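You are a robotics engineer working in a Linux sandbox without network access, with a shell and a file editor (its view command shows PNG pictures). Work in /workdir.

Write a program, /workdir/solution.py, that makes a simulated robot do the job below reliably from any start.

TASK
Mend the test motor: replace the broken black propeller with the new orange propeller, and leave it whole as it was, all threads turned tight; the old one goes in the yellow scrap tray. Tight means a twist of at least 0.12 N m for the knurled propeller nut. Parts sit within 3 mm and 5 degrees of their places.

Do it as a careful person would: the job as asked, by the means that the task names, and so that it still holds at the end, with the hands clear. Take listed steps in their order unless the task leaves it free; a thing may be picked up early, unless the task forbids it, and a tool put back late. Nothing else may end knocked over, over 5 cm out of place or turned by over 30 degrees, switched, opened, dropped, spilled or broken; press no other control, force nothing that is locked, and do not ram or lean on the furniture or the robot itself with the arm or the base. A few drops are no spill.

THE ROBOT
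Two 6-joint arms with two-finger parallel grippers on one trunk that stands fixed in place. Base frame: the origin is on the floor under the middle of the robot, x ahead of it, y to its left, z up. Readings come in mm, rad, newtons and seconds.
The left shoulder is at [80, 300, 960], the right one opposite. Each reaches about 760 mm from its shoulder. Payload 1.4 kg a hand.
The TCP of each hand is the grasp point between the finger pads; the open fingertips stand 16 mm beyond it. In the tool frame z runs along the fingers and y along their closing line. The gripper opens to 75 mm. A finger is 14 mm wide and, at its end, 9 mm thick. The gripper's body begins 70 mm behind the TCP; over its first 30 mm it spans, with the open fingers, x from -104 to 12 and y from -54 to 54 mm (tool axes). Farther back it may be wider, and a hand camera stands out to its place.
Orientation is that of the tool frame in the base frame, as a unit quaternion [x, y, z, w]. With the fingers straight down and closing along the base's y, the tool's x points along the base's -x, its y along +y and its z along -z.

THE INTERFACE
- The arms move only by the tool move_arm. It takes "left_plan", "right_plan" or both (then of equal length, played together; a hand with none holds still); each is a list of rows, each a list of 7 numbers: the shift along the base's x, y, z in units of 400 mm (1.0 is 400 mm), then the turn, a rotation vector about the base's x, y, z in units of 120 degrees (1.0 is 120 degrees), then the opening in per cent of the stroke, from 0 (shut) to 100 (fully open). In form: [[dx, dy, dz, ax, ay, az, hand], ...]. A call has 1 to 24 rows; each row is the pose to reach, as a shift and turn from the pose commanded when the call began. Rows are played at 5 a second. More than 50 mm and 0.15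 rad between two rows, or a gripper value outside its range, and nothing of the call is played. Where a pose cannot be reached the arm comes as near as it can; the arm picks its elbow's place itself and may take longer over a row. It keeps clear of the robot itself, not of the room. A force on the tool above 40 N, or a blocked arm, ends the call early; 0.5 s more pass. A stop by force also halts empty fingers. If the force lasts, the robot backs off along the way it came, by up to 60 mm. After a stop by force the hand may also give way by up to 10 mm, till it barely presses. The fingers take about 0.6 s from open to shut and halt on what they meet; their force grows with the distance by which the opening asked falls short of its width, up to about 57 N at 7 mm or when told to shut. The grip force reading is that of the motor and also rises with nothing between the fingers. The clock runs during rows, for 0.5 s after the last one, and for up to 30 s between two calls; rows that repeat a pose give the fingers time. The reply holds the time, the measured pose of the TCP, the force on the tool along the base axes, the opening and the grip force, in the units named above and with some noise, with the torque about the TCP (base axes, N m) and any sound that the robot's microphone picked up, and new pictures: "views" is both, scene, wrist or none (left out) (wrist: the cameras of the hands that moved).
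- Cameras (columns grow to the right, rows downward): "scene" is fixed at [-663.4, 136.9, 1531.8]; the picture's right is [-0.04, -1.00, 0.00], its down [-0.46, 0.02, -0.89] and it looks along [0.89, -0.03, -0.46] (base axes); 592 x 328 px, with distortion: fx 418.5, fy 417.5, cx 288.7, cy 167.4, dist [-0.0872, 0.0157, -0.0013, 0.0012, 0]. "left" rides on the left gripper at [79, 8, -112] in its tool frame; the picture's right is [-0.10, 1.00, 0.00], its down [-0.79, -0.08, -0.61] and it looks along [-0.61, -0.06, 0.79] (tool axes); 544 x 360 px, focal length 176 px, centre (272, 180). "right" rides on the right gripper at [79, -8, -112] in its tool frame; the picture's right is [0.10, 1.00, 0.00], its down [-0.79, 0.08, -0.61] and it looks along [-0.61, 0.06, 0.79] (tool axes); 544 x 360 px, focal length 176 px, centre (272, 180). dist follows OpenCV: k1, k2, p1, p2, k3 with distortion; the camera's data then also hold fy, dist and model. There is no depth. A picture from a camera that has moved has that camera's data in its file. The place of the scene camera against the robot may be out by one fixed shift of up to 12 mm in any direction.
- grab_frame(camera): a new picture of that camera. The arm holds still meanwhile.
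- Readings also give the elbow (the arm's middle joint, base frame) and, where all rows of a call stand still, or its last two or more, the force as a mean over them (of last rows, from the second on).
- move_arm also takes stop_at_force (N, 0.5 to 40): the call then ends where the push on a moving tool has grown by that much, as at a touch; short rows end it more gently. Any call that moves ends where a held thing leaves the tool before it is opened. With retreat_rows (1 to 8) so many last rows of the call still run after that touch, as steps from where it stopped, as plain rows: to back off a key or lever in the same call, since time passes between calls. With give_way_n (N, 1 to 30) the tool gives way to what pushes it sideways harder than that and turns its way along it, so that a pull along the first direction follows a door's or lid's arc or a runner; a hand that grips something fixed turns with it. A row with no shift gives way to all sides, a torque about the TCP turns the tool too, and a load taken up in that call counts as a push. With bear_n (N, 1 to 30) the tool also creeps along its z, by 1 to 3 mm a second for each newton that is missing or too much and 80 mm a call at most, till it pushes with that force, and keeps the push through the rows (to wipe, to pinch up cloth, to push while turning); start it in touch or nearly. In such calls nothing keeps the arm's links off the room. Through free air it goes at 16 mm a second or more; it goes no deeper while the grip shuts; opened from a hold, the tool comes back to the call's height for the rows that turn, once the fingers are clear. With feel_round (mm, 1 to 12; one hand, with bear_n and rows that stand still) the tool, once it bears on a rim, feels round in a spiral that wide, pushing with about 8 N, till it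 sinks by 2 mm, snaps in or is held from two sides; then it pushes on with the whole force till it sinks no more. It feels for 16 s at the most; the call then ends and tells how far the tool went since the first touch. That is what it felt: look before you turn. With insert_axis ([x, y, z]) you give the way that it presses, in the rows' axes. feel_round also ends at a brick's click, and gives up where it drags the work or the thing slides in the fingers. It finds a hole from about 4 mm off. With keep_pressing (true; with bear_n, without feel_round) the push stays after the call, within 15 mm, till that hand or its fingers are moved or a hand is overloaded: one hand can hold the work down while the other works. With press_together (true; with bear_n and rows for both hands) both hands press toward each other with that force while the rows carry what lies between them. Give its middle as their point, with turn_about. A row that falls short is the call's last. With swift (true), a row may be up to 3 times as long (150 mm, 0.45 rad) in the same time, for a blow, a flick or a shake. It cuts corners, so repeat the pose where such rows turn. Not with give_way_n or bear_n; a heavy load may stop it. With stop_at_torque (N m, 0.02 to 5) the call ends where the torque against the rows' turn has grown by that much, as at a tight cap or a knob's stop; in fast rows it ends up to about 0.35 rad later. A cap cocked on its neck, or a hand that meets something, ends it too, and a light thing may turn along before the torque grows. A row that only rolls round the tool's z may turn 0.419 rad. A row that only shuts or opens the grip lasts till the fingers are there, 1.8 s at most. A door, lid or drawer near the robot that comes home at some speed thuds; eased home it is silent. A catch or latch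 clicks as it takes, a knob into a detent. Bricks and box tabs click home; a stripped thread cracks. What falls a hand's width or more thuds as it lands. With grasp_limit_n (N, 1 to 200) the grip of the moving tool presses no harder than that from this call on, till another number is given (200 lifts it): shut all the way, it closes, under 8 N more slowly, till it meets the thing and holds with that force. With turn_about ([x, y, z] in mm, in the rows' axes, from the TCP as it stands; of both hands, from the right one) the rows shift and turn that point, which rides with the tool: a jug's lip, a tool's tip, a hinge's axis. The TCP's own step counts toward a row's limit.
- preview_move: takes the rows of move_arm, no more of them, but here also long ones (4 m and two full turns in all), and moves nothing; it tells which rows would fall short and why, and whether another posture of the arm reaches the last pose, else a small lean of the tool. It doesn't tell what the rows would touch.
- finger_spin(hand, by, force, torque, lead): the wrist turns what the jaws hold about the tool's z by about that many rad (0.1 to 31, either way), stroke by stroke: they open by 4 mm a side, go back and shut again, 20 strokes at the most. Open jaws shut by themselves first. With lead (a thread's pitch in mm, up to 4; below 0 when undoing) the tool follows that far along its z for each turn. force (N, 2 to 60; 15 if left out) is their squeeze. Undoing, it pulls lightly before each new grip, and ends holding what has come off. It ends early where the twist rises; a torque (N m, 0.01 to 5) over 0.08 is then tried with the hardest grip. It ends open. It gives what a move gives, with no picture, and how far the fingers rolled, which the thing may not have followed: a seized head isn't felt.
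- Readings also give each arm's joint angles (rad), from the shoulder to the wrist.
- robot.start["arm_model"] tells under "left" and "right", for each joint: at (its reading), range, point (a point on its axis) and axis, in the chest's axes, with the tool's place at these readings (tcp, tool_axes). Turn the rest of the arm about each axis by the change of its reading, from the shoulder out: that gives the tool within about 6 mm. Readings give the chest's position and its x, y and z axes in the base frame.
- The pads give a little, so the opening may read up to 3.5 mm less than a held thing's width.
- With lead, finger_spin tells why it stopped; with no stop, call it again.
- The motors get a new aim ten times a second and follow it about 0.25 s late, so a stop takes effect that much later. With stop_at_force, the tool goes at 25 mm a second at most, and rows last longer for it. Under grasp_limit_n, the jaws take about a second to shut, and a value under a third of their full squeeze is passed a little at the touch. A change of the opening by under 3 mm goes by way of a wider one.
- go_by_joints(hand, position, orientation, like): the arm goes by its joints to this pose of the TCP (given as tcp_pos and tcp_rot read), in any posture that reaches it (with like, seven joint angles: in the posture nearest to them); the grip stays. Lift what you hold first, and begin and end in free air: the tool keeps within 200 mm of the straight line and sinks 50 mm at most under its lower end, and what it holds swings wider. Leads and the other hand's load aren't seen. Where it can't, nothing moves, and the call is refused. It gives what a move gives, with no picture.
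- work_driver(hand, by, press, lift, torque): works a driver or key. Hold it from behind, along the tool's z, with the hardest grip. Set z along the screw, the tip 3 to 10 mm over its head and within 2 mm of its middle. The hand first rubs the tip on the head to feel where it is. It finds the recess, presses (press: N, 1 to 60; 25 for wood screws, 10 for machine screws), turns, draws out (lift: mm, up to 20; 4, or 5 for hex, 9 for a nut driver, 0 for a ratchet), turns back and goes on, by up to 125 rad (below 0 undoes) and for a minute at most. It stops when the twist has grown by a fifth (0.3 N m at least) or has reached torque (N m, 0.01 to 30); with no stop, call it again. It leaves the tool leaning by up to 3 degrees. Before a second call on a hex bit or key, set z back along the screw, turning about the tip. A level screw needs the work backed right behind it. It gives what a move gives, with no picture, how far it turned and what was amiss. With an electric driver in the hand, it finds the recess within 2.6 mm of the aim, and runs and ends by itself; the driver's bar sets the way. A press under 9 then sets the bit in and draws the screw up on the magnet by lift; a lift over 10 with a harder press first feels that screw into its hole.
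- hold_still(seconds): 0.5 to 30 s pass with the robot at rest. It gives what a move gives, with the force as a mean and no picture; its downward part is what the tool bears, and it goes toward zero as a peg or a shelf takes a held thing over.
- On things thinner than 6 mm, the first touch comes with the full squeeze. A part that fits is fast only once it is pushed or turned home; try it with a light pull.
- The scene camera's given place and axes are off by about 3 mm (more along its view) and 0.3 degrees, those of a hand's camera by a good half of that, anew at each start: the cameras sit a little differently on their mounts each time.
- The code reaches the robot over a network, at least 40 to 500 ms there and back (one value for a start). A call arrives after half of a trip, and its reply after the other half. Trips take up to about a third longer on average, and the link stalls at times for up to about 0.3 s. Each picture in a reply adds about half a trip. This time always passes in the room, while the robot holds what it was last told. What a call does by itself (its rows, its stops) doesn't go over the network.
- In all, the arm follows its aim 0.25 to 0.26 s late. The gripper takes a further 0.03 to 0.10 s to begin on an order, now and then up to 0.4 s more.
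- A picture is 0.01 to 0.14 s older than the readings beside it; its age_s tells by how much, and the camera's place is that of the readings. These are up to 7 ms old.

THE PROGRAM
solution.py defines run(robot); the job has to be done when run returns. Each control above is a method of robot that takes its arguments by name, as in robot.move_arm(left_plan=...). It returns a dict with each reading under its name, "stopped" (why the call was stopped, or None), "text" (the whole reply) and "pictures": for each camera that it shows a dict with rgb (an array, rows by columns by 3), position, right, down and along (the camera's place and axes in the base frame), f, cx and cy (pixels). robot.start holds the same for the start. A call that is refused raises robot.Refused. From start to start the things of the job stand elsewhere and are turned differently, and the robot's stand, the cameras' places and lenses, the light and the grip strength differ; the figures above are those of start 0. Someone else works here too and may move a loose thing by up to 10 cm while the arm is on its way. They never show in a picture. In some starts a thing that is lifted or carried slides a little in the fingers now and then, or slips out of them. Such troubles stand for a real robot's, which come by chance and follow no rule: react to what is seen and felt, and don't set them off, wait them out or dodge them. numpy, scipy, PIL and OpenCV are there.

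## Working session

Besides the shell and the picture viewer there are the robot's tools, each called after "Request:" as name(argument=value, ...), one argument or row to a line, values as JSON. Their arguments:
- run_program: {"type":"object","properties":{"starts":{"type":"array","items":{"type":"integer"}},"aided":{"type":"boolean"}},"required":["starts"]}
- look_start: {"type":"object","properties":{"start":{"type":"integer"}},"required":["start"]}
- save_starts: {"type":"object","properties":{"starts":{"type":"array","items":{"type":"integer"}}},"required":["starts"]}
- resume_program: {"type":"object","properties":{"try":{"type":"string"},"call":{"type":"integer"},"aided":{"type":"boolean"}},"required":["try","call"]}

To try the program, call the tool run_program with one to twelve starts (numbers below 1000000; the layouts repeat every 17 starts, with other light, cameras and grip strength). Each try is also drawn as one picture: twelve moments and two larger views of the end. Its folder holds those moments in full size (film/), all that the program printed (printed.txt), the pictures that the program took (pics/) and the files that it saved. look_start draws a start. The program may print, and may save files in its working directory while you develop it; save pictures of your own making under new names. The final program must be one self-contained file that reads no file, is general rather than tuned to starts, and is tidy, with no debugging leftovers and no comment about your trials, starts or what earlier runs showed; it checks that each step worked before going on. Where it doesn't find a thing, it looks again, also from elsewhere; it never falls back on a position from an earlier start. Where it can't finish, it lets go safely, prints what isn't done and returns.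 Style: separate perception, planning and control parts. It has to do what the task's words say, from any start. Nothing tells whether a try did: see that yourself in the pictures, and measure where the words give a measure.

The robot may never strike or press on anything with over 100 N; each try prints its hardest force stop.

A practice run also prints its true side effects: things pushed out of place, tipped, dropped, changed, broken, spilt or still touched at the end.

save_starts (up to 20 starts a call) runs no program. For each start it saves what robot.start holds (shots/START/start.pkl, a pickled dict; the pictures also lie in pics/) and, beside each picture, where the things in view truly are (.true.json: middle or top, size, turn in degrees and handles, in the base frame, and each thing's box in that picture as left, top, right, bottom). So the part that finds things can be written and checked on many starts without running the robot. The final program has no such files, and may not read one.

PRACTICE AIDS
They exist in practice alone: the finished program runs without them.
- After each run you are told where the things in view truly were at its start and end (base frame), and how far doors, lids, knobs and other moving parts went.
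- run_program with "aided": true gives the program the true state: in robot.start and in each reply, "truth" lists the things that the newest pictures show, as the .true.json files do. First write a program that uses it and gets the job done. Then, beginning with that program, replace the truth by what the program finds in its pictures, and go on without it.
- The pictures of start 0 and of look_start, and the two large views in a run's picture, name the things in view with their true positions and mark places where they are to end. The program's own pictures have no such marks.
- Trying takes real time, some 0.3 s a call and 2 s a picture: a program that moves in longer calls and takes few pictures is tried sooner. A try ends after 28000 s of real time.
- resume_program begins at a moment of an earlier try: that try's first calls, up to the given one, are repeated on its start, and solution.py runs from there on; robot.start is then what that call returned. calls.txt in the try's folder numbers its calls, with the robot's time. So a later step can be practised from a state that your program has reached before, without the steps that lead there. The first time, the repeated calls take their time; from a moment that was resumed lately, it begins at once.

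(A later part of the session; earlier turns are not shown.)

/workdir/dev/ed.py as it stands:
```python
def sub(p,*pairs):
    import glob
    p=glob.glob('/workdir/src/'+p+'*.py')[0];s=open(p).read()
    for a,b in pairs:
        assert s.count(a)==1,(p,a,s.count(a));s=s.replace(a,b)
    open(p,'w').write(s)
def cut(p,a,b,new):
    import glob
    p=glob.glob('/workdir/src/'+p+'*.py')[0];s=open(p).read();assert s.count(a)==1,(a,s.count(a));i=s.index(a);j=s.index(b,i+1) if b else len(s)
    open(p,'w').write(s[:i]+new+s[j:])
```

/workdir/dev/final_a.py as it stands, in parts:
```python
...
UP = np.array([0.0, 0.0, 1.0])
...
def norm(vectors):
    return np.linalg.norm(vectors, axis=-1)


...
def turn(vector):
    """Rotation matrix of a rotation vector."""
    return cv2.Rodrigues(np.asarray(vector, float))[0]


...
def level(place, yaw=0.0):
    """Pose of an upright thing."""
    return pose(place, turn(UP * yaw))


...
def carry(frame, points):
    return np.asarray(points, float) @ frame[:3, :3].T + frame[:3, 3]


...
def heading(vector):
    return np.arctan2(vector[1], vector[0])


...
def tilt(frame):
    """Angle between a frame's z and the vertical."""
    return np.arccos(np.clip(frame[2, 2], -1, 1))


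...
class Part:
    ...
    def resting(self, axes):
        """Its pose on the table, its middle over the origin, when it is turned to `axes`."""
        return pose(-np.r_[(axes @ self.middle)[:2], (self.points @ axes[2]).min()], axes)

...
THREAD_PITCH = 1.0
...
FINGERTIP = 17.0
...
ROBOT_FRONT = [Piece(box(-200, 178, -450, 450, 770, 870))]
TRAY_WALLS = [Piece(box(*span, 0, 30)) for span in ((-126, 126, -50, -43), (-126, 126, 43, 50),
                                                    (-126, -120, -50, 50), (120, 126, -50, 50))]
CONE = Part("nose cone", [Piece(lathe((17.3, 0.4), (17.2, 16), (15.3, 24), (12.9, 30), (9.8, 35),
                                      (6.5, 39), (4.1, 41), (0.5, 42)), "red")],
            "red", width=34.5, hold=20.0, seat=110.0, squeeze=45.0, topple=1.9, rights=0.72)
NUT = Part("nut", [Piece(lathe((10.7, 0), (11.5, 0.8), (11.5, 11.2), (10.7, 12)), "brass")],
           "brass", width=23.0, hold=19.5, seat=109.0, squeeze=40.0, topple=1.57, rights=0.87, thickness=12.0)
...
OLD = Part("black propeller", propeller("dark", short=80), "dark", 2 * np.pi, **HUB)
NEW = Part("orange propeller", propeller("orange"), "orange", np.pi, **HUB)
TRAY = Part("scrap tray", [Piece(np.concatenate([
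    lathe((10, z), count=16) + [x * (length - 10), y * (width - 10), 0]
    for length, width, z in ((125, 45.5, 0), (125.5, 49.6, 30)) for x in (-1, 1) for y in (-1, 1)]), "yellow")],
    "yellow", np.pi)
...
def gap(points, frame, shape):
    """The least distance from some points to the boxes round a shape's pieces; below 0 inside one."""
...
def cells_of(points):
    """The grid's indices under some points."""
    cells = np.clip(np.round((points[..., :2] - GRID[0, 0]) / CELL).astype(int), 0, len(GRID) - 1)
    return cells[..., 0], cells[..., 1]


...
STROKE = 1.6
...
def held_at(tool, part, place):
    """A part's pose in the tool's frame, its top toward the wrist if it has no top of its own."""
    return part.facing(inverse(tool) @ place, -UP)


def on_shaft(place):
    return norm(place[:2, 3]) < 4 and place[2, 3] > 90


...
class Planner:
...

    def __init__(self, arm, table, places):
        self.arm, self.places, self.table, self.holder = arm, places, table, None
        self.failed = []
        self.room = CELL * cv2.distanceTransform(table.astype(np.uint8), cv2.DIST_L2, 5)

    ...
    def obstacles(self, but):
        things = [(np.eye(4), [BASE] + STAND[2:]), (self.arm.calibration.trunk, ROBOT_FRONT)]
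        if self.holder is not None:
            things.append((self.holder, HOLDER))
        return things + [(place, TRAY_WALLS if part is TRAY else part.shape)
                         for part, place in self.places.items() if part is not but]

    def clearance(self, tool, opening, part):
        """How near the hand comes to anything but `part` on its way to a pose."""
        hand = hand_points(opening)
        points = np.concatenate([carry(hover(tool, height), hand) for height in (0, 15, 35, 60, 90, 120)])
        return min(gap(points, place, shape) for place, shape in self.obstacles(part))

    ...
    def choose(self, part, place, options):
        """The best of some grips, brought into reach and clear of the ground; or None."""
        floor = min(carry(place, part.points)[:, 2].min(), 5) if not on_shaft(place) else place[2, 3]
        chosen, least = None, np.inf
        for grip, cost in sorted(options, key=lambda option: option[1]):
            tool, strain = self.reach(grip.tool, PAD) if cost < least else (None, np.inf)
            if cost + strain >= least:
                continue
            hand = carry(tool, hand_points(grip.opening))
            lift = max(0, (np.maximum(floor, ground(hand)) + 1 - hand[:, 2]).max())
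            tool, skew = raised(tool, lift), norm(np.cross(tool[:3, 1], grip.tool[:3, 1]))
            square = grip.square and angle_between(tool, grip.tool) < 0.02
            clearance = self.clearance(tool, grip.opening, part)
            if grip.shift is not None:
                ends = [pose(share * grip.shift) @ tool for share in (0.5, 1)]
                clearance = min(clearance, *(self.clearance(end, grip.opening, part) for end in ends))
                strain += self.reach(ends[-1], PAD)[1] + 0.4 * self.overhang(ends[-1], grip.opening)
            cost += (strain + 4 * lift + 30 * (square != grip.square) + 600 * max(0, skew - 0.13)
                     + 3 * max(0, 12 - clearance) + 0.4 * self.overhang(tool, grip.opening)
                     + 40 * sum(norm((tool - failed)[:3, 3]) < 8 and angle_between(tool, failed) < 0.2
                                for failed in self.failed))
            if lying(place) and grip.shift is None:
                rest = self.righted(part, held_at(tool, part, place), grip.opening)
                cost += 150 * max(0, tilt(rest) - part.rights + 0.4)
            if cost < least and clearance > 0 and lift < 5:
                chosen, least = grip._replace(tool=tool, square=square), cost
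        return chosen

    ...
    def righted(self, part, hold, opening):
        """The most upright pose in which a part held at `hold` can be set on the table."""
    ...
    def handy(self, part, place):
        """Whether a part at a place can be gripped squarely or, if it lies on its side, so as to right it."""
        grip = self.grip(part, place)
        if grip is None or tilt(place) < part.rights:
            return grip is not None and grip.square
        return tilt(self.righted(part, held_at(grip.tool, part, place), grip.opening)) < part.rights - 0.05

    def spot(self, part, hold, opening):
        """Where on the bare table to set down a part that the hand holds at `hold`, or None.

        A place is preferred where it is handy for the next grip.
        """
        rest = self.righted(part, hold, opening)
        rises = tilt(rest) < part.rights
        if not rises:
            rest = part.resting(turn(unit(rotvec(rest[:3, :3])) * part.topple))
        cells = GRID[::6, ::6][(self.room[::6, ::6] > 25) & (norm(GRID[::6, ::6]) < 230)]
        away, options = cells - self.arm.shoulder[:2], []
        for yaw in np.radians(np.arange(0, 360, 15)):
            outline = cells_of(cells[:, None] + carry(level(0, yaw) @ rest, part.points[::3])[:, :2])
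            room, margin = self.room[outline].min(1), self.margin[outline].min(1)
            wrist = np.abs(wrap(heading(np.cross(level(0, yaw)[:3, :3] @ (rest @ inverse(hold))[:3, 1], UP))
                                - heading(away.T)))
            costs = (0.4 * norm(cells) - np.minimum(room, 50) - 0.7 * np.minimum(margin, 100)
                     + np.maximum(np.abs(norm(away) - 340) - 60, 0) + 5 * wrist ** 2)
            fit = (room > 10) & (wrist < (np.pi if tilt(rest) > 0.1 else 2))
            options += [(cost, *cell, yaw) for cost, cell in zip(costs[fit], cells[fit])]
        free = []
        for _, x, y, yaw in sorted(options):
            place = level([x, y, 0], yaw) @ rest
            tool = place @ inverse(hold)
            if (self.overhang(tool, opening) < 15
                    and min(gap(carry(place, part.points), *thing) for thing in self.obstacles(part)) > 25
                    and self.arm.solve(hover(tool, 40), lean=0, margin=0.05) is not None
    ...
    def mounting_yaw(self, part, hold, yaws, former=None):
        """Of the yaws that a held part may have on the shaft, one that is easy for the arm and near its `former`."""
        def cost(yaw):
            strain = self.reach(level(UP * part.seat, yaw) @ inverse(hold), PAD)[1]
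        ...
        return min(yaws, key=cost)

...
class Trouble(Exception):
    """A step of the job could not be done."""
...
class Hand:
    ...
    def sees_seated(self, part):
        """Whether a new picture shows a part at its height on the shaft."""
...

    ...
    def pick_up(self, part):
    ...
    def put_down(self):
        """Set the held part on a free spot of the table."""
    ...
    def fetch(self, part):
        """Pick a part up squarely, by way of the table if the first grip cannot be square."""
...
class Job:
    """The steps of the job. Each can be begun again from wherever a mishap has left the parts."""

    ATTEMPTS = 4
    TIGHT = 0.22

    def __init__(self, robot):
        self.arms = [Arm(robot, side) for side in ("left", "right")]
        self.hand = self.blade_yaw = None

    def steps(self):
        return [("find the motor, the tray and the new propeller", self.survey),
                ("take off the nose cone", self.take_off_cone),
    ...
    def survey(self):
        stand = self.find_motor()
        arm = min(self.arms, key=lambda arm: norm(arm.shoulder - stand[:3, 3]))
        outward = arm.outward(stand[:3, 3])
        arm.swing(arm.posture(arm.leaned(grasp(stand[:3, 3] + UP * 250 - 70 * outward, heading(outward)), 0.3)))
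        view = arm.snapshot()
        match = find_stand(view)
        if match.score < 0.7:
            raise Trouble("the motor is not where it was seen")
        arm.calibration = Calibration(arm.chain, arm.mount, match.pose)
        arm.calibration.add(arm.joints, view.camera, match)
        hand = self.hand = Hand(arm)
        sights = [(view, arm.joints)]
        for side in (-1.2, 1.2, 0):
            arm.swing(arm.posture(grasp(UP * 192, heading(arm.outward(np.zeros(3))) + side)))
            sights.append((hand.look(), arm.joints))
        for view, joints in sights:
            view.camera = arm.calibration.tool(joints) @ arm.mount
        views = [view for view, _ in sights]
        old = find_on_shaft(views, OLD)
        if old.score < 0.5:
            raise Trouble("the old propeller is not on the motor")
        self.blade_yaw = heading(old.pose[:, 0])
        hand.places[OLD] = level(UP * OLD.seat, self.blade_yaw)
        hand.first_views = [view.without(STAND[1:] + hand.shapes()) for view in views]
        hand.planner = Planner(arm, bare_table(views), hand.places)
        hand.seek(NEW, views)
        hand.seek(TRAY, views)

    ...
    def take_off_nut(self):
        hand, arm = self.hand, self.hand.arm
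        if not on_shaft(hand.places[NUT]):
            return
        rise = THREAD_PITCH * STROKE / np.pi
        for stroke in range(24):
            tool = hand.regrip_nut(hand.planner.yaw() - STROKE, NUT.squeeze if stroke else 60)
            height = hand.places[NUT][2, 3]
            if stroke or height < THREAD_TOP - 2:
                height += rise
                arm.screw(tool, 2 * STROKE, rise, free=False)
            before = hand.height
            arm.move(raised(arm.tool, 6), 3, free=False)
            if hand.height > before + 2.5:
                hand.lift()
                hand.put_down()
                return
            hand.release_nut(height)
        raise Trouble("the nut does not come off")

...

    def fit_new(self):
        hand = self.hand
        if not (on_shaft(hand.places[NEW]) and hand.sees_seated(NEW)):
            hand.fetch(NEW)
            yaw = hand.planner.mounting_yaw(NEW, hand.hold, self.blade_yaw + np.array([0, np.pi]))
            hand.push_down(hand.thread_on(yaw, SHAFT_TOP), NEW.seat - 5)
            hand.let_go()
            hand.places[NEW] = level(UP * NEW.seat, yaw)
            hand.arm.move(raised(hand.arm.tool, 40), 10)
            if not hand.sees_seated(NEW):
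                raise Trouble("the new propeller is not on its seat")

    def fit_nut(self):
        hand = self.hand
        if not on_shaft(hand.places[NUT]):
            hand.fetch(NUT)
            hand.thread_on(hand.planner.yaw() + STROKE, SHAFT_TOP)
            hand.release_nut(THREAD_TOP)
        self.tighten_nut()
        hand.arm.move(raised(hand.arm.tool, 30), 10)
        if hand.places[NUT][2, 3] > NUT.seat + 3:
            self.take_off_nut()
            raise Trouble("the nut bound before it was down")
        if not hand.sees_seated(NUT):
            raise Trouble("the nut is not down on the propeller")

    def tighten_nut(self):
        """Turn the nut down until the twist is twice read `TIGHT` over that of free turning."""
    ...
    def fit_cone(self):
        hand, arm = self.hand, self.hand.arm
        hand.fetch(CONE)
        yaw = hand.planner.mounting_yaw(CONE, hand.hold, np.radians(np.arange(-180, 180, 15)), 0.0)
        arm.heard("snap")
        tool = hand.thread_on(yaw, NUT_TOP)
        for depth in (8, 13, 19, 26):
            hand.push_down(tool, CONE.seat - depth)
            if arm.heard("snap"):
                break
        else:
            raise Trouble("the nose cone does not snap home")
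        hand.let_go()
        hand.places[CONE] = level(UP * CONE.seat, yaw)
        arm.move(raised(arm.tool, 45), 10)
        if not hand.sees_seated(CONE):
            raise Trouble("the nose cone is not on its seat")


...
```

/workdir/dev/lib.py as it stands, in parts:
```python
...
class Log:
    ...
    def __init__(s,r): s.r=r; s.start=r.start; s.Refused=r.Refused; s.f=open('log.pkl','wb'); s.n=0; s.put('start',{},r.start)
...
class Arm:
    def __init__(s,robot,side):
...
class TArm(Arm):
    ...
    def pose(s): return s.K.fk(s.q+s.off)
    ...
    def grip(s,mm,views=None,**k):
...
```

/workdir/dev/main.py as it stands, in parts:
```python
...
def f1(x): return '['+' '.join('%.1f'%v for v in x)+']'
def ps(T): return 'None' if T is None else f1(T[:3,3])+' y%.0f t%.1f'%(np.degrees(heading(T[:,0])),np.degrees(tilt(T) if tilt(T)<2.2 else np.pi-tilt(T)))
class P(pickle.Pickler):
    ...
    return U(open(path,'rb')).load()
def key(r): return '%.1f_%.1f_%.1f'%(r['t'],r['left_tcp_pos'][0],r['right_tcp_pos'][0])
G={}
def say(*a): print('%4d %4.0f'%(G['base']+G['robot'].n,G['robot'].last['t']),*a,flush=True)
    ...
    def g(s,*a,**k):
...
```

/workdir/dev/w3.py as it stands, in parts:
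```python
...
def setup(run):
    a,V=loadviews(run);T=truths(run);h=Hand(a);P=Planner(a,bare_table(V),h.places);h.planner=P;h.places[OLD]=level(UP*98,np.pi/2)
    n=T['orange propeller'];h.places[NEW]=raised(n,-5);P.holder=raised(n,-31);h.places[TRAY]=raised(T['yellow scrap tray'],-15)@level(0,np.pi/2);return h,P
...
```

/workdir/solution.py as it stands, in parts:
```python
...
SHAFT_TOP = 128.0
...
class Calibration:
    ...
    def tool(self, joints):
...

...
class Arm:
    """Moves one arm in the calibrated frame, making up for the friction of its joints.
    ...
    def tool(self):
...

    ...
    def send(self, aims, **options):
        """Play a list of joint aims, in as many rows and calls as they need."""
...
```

View /workdir/dev/m.png

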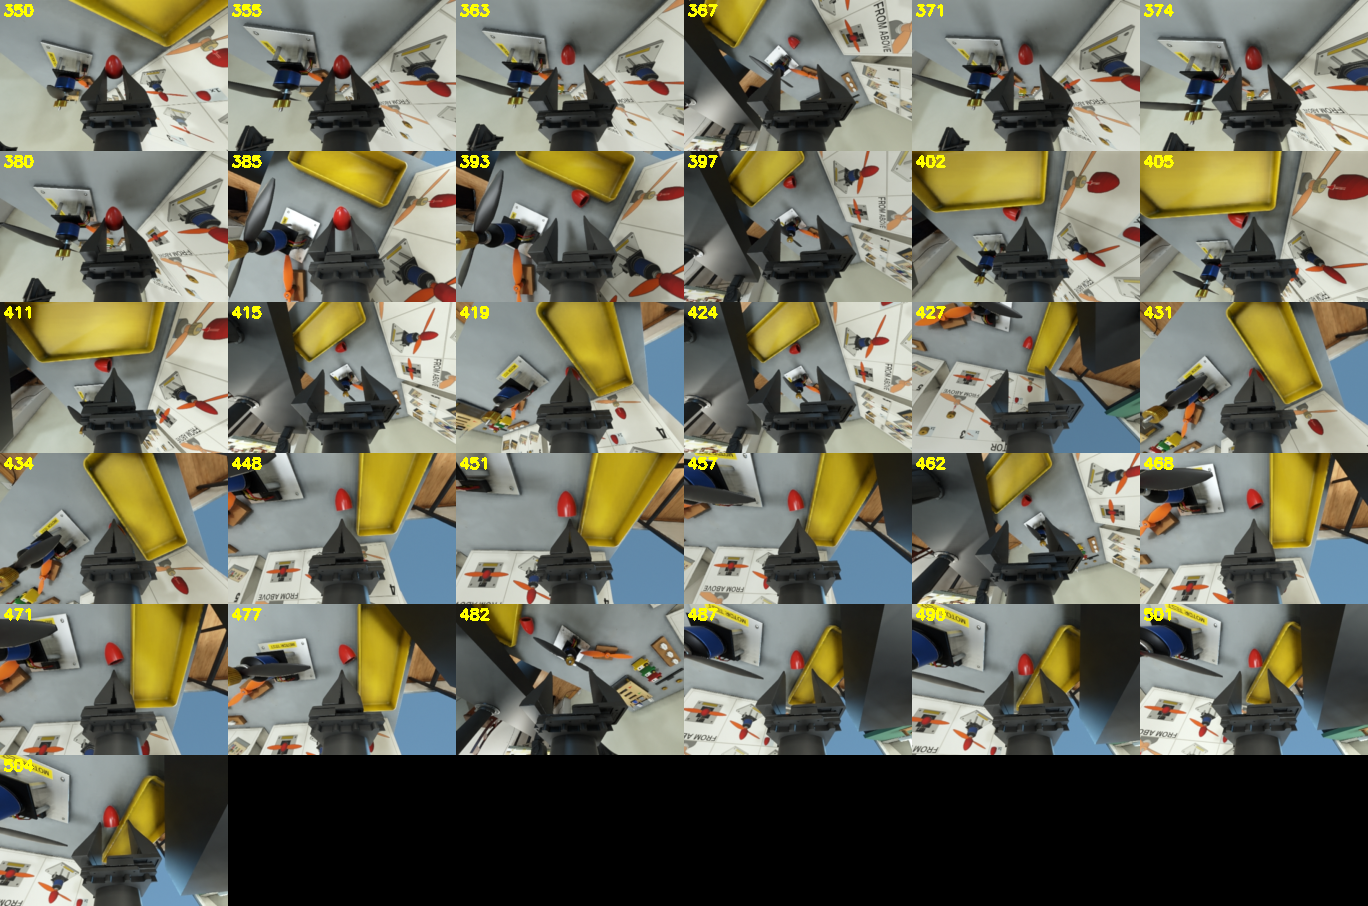

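```bash
cd /workdir/dev; cat x1.py | head -30; cat core.py lib.py | head -50; python - <<'E'
from ed import *
sub('d',
("""    def __init__(self, arm, table, places):
        self.arm, self.places, self.table, self.holder = arm, places, table, None
        self.failed = []
""","""    def __init__(self, arm, table, places):
        self.arm, self.places, self.table = arm, places, table
        self.blades, self.holder, self.reserved, self.failed = places[OLD], None, [], []
"""),
("""(self.arm.calibration.trunk, ROBOT_FRONT)]
""","""(self.arm.calibration.trunk, ROBOT_FRONT)] + self.reserved
"""),
("""    def clearance(self, tool, opening, part):""","""    def ahead(self, part):
        \"\"\"The planner for the time when a part is fitted: for the nut and the cone, a propeller is on the shaft.\"\"\"
        later = copy(self)
        later.reserved = [] if part.period else [(self.blades, NEW.shape)]
        return later

    def clearance(self, tool, opening, part):"""),
("""            clearance = self.clearance(tool, grip.opening, part)
            if grip.shift is not None:""","""            jaws = carry(tool, np.linspace([0, -grip.opening / 2, FINGERTIP], [0, grip.opening / 2, FINGERTIP], 15))
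            clearance = min(self.clearance(tool, grip.opening, part), gap(jaws, self.places[TRAY], TRAY_WALLS))
            if grip.shift is not None:"""),
("""        grip = self.grip(part, place)
        if grip is None or tilt(place) < part.rights:
            return grip is not None and grip.square
        return tilt(self.righted(part, held_at(grip.tool, part, place), grip.opening)) < part.rights - 0.05
""","""        grip = self.ahead(part).grip(part, place)
        if grip is None or tilt(place) < part.rights:
            return grip is not None and grip.square
        return tilt(self.righted(part, held_at(grip.tool, part, place), grip.opening)) < part.rights - 0.05
"""),
("""        A place is preferred where it is handy for the next grip.
""","""        A place is preferred where it is handy for the next grip. A part that cannot be
        righted from this grip is laid so that the hand can take it the other way round.
"""),
("""            costs = (0.4 * norm(cells) - np.minimum(room, 50) - 0.7 * np.minimum(margin, 100)
                     + np.maximum(np.abs(norm(away) - 340) - 60, 0) + 5 * wrist ** 2)
""","""            strain = 5 * wrist ** 2 if rises else 60 * np.abs(wrist - np.pi / 2)
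            costs = (0.4 * norm(cells) - np.minimum(room, 50) - 0.7 * np.minimum(margin, 100)
                     + np.maximum(np.abs(norm(away) - 340) - 60, 0) + strain)
"""))
sub('b',("topple=1.9, rights=0.72","topple=1.9, rights=0.68"))
sub('f',
("        self.hand = self.blade_yaw = None\n","        self.hand, self.nut_tight = None, False\n"),
("""        self.blade_yaw = heading(old.pose[:, 0])
        hand.places[OLD] = level(UP * OLD.seat, self.blade_yaw)
""","""        hand.places[OLD] = level(UP * OLD.seat, heading(old.pose[:, 0]))
"""),
("""        rise = THREAD_PITCH * STROKE / np.pi
        for stroke""","""        rise, self.nut_tight = THREAD_PITCH * STROKE / np.pi, False
        for stroke"""),
("""    def fit_new(self):
        hand = self.hand
        if not (on_shaft(hand.places[NEW]) and hand.sees_seated(NEW)):
            hand.fetch(NEW)
            yaw = hand.planner.mounting_yaw(NEW, hand.hold, self.blade_yaw + np.array([0, np.pi]))
""","""    def lay_out(self):
        \"\"\"Move a fallen nut or cone that could not be gripped with a propeller on the shaft.\"\"\"
        hand = self.hand
        for part in (NUT, CONE):
            if hand.planner.ahead(part).grip(part, hand.places[part]) is None:
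                hand.pick_up(part)
                hand.put_down()

    def uncover(self, part):
        \"\"\"Strip the shaft again if a part has fallen where the blades keep the hand from it.\"\"\"
        hand, place = self.hand, self.hand.places[part]
        if on_shaft(hand.places[NEW]) and norm(place[:2, 3]) < 150 and hand.planner.grip(part, place) is None:
            self.take_off_nut()
            hand.pick_up(NEW)
            hand.put_down()

    def fit_new(self):
        hand = self.hand
        if not (on_shaft(hand.places[NEW]) and hand.sees_seated(NEW)):
            self.lay_out()
            hand.fetch(NEW)
            yaw = hand.planner.mounting_yaw(NEW, hand.hold, heading(hand.planner.blades[:, 0]) + np.array([0, np.pi]))
"""),
("""        if not on_shaft(hand.places[NUT]):
            hand.fetch(NUT)
""","""        if not on_shaft(hand.places[NUT]):
            self.uncover(NUT)
            if not on_shaft(hand.places[NEW]):
                self.fit_new()
            hand.fetch(NUT)
"""),
("""            raise Trouble("the nut is not down on the propeller")
""","""            raise Trouble("the nut is not down on the propeller")
        self.nut_tight = True
"""),
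("""        hand.fetch(CONE)
        yaw""","""        self.uncover(CONE)
        if not self.nut_tight:
            self.fit_nut()
        hand.fetch(CONE)
        yaw"""),
("    ATTEMPTS = 4\n","    ATTEMPTS = 5\n"))
E
cat w1.py | head -30; cat w2.py
```

```text
from main import *
def lose(job,part):
    hand=job.hand;say('DROP',part.name,ps(hand.arm.tool@hand.hold));hand.let_go();hand.lost.add(part)
    for _ in range(2):
        try: hand.recover();return True
        except Trouble as e: say(e,truth(part))
def lay_nut(job,rng,faces):
    hand=job.hand;P=hand.planner;g0=Planner.grips
    Planner.grips=lambda s,p,pl:((g,c) for g,c in g0(s,p,pl) if tilt(g.tool)<np.pi-0.75)
    hand.pick_up(NUT);Planner.grips=g0
    for _ in range(2000):
        pt=np.r_[rng.uniform(-60,130),rng.uniform(-170,130),13.5];t=pinch(pt,turn(UP*rng.uniform(-3.2,3.2))[:,0],-0.62)
        if P.room[cells_of(pt)]>15 and P.clearance(t,42,NUT)>5 and P.overhang(t,42)<10 and hand.arm.solve(hover(t,40),lean=0) is not None: break
    hand.travel(hover(t,35));hand.arm.move(t,5);hand.arm.settle(t,PAD,2,1)
    if faces: Planner.grips=lambda s,p,pl:((g,c) for g,c in g0(s,p,pl) if tilt(pl)<0.7 or g.width==12)
    ok=lose(job,NUT) and job.attempt(lambda:hand.fetch(NUT));Planner.grips=g0
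    if ok: hand.put_down()
    return ok
def drop_prop(job,rng,part,c):
    hand=job.hand;P=hand.planner;arm=hand.arm
    if not job.attempt(lambda:hand.pick_up(part)): return False
    for _ in range(2000):
        p=level(c*[1,1,0]+rng.normal(size=3)*[45,45,0]+UP*rng.uniform(140,160),rng.uniform(-3,3))@pose(0,turn([rng.uniform(-.6,.6),0,0]));t=p@inverse(hand.hold)
        if p[0,3]>-20 and p[0,3]<150 and norm(p[:2,3])>15 and arm.solve(hover(t,40),lean=0) is not None and P.clearance(t,50,part)>10: break
    hand.travel(t);return lose(job,part)
def make(mode):
  def patch(job):
    G['dump']=1;rng=np.random.default_rng(int(G['robot'].start['left_tcp_pos'][0]*10))
    for step in (job.survey,job.take_off_cone,job.take_off_nut):
        if not job.attempt(step): return True
"""loads the src parts into one namespace, plus drawing helpers"""
import glob,pickle,sys
for _f in sorted(glob.glob('/workdir/src/[a-z]_*.py')): exec(compile(open(_f).read(),_f,'exec'))
from lib import load
np.set_printoptions(suppress=True,precision=2,linewidth=200)
def draw(view,items,s=4,pad=12,crop=None):
    uv=np.concatenate([view.project(carry(T,view.outline(T,sh)[0])) for T,sh in items]+[np.zeros((0,2))])
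    if len(uv) and not crop: x0,y0=np.maximum(uv.min(0).astype(int)-pad,0);x1,y1=uv.max(0).astype(int)+pad
    else: x0,y0,x1,y1=crop or (0,0,544,360)
    im=cv2.resize(view.rgb[y0:y1,x0:x1,::-1].copy(),None,fx=s,fy=s,interpolation=cv2.INTER_CUBIC)
    for u in uv: cv2.circle(im,tuple((((u-[x0,y0]+.5)*s-.5)*8).astype(int)),7,(0,255,0),-1,shift=3)
    return np.ascontiguousarray(im[::-1,::-1])
def label(im,t):
    cv2.putText(im,t,(3,14),0,0.5,(0,0,0),3);cv2.putText(im,t,(3,14),0,0.5,(0,255,255),1);return im
def sheet(ims,cols,path='/workdir/dev/m.png',size=None,labels=None):
    if size: ims=[cv2.resize(np.ascontiguousarray(i),None,fx=size/max(i.shape[:2]),fy=size/max(i.shape[:2]),interpolation=cv2.INTER_AREA) for i in ims]
    if labels: ims=[label(np.ascontiguousarray(i),str(t)) for i,t in zip(ims,labels)]
    H=max(i.shape[0] for i in ims);W=max(i.shape[1] for i in ims)
    ims=[cv2.copyMakeBorder(np.ascontiguousarray(i),0,H-i.shape[0],0,W-i.shape[1],0) for i in ims]
    while len(ims)%cols: ims.append(ims[0]*0)
    cv2.imwrite(path,np.vstack([np.hstack(ims[r:r+cols]) for r in range(0,len(ims),cols)]))
import numpy as np, pickle, os
from scipy.spatial.transform import Rotation as Rot
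DOWN=Rot.from_quat([0,1,0,0])
def rx(d): return Rot.from_euler('x',d,degrees=True)
def ry(d): return Rot.from_euler('y',d,degrees=True)
def rz(d): return Rot.from_euler('z',d,degrees=True)
class Log:
    """wraps the robot, pickles every reply"""
    def __init__(s,r): s.r=r; s.start=r.start; s.Refused=r.Refused; s.f=open('log.pkl','wb'); s.n=0; s.put('start',{},r.start)
    def put(s,name,kw,rep):
        s.last=rep;rep=dict(rep)
        if name!='start' and rep.get('pictures'): rep['pictures']={k:dict(p,rgb=None,png=__import__('cv2').imencode('.webp',p['rgb'],[64,92])[1]) for k,p in rep['pictures'].items()}
        pickle.dump((name,kw,rep),s.f); s.f.flush()
    def __getattr__(s,name):
        def f(**kw):
            rep=getattr(s.r,name)(**kw); s.n+=1; s.put(name,kw,rep); return rep
        return f
def load(d):
    out=[]
    with open(d+'/log.pkl','rb') as f:
        while True:
            try: out.append(pickle.load(f))
            except EOFError: return out
            for p in (out[-1][2].get('pictures') or {}).values():
                if 'png' in p: p['rgb']=__import__('cv2').imdecode(p['png'],1)
class Arm:
    def __init__(s,robot,side):
        s.r=robot;s.side=side;s.last=robot.start;s.open=min(100,s.last[side+'_opening']/0.75)
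        s.cp=s.p.copy(); s.cR=s.R
from core import *
import time
def loadviews(run):
    D=pickle.load(open(run+'/views.pkl','rb'));V=[]
    for rgb,f,c,h,cam,q in D['views']:
        v=View(dict(rgb=rgb,f=f,cx=c[0]+.5,cy=c[1]+.5),cam);v.hidden=h;v.joints=q;V.append(v)
    a=Arm.__new__(Arm);a.__dict__.update(D['arm']);return a,V
def truths(run):
    L=load(run);T={}
    for n,kw,r in L:
        for t in r.get('truth') or []: T[t['name']]=t
    c=T['red nose cone'];S=inverse(level([*c['centre'][:2],740],np.radians(T['broken black propeller']['yaw']+90)))
    return {k:S@level(t['centre'],np.radians(t['yaw'])) for k,t in T.items() if 'centre' in t}
if __name__=='__main__':
  ims=[]
  for run in sorted(glob.glob('../runs/024_*')):
    a,V=loadviews(run);T=truths(run);t0=time.time();o=run[-7:]
    for part,name,rests in((NEW,'orange propeller',[level(UP*26),level(0)]),(TRAY,'yellow scrap tray',[level(0)])):
        m=search(V,part,rests)
        if m.pose is None: o+=' NONE';continue
        e=carry(m.pose,part.middle)-T[name][:3,3];o+=' | %.2f %s %.1f'%(m.score,e.round(1),np.degrees(wrap(heading(m.pose[:,0])-heading(T[name][:,0])+(np.pi/2 if part is TRAY else 0),np.pi)))
        o+=str(np.array([recognise(v,part,m.pose,spread(2,2,2,.01,.01,.02)).score for v in V]))
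    print(o,'%.1fs'%(time.time()-t0))
    b=bare_table(V);L=[v.from_above(v.rgb,0) for v in V];im=sum(l*s[...,None] for l,s in L)/np.maximum(sum(s for l,s in L),1)[...,None]
    im=np.ascontiguousarray(im[...,::-1].astype(np.uint8));cs,_=cv2.findContours(b.astype(np.uint8),cv2.RETR_LIST,cv2.CHAIN_APPROX_NONE);cv2.drawContours(im,cs,-1,(0,255,0),1)
    ims.append(label(np.ascontiguousarray(im[::-1,::-1][50:330]),run[-7:]))
  sheet(ims,4)
from w1 import *
from main import ps,f1
for run in sorted(glob.glob('../runs/024_*'))[int(sys.argv[1]):int(sys.argv[2])]:
    a,V=loadviews(run);T=truths(run);t0=time.time();h=Hand(a);P=Planner(a,bare_table(V),h.places);h.planner=P;m=find_on_shaft(V,OLD);h.places[OLD]=level(UP*98,heading(m.pose[:,0]))
    n=T['orange propeller'];h.places[NEW]=raised(n,-5);P.holder=raised(n,-31);h.places[TRAY]=raised(T['yellow scrap tray'],-15)@level(0,np.pi/2)
    o='%.2f '%m.score+ps(m.pose)+run[-7:]+' '+a.side+' y0 %.0f'%np.degrees(P.yaw())
    def tl(t): return f1(t[:3,3])+' y%.0f l%.0f'%(np.degrees(heading(-t[:,0])),180-np.degrees(tilt(t)))
    for part in(CONE,NUT,OLD,NEW):
        g=P.grip(part,h.places[part]);o+='\n   %s %s'%(part.name[:4],g and tl(g.tool));hold=inverse(g.tool)@(h.places[part] if part.period else level(h.places[part][:3,3],heading(-g.tool[:,0])))
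        if part is OLD: t=P.over_tray(hold,33);o+=' tray '+tl(t);h.places[OLD]=t@hold
        else:
            s=P.spot(part,hold,g.opening);o+=' spot '+(s is not None and tl(s@inverse(hold)) or 'NONE')
            if s is not None: h.places[part]=s
    print(o.replace('.0',''),'%.1fs'%(time.time()-t0))
```

```bash
cd /workdir/dev; python - <<'E'
from ed import *
sub('f',("if on_shaft(hand.places[NEW]) and norm(place[:2, 3]) < 150 and hand.planner.grip(part, place) is None:",
"if on_shaft(hand.places[NEW]) and 10 < norm(place[:2, 3]) < 150 and hand.planner.grip(part, place) is None:"))
E
sed -i 's/h=Hand(a);P=Planner(a,bare_table(V),h.places);h.planner=P;h.places\[OLD\]=level(UP\*98,np.pi\/2)/h=Hand(a);h.places[OLD]=level(UP*98,np.pi\/2);P=Planner(a,bare_table(V),h.places);h.planner=P/' w3.py
cat > w4.py <<'E'
"""offline: how many re-layings a lying cone/nut needs"""
from w3 import *
rng=np.random.default_rng(2)
for run in sys.argv[2:]:
    h,P=setup('../runs/024_start'+run);del h.places[CONE];part=dict(c=CONE,n=NUT)[sys.argv[1]];out=[];t0=time.time()
    for k in range(6):
        while True:
            p=level([rng.uniform(-110,150),rng.uniform(-220,150),0],rng.uniform(-3.2,3.2))@part.resting(turn([part.topple,0,0]))
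            if P.room[cells_of(p[:3,3])]>18: break
        s=''
        for it in range(4):
            h.places[part]=p;g=P.grip(part,p)
            if g is None: s+='X'+f1(p[:2,3]);break
            p=P.spot(part,held_at(g.tool,part,p),g.opening)
            if p is None: s+='N';break
            s+='%.0f '%np.degrees(tilt(p))
            if tilt(p)<part.rights: break
        out.append(s)
    print(run,'|'.join(out),'%.0fs'%(time.time()-t0),flush=True)
E
(timeout 550 python w4.py c 17 18 19 20 21 22 23 24 > /tmp/a.txt 2>&1 &); timeout 550 python w4.py c 29 25 26 27 28 30 31 32 33 > /tmp/b.txt 2>&1; sleep 5; cat /tmp/a.txt /tmp/b.txt
```

```text
29 109 21 |X[-105.9 4.2]|37 |109 21 |37 |X[-75.6 115.3] 71s
Traceback (most recent call last):
  File "/workdir/dev/w4.py", line 5, in <module>
    h,P=setup('../runs/024_start'+run);del h.places[CONE];part=dict(c=CONE,n=NUT)[sys.argv[1]];out=[];t0=time.time()
        ~~~~~^^^^^^^^^^^^^^^^^^^^^^^^^
  File "/workdir/dev/w3.py", line 6, in setup
    a,V=loadviews(run);T=truths(run);h=Hand(a);h.places[OLD]=level(UP*98,np.pi/2);P=Planner(a,bare_table(V),h.places);h.planner=P
        ~~~~~~~~~^^^^^
  File "/workdir/dev/w1.py", line 4, in loadviews
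    D=pickle.load(open(run+'/views.pkl','rb'));V=[]
                  ~~~~^^^^^^^^^^^^^^^^^^^^^^^
FileNotFoundError: [Errno 2] No such file or directory: '../runs/024_start25/views.pkl'
```

```bash
cd /workdir/dev; ls ../runs/024_*/views.pkl | sed 's/.*start//; s/\/.*//' | tr '\n' ' '; sleep 200; cat /tmp/a.txt
```

```text
17 18 20 22 23 24 26 28 29 30 31 32 17 109 37 |109 109 21 |37 |109 21 |37 |109 21  259s
```

```bash
cd /workdir/dev; pkill -f w4.py; cat > x5.py <<'E'
"""forced slips at random moments of the carries"""
from main import *
CARRIES={1:CONE,2:NUT,3:OLD,4:NEW,5:NUT,6:CONE}
def make(count=2,odds=(.15,.25,.08,.14,.23,.15),seed=0):
  def patch(job):
    s=G['robot'].start;rng=np.random.default_rng(seed+int(abs(sum(s['left_tcp_pos'])+s['right_tcp_pos'][0]*7)*10))
    todo={int(k):rng.integers(3,34) for k in rng.choice(list(CARRIES),count,False,odds)};say('PLAN',todo);send=Arm.send
    def slipping(arm,aims,**o):
        hand=job.hand;k=G['step']
        if hand and k in todo and hand.held is CARRIES[k] and arm.stroke==0 and not o:
            p=arm.tool@hand.hold
            if not (norm(p[:2,3])<6 and p[2,3]<SHAFT_TOP+1):
                if todo[k]<len(aims):
                    n=todo.pop(k)
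                    if n: send(arm,aims[:n])
                    say('DROP',hand.held.name,ps(arm.tool@hand.hold));arm.stroke=min(100,(hand.grip.width+8)/.75);send(arm,(aims[n:]+aims[-1:]*2)[:2]);arm.stroke=0;send(arm,[arm.aim]*3)
                    raise Trouble('slip')
                todo[k]-=len(aims)
        return send(arm,aims,**o)
    Arm.send=slipping
  return patch
E
cd /workdir; printf "import sys; sys.path.insert(0,'/workdir/dev')\nfrom x5 import *\ndef run(robot): drive(robot,patch=make())\n" > solution.py
```

```text
(no output)
```

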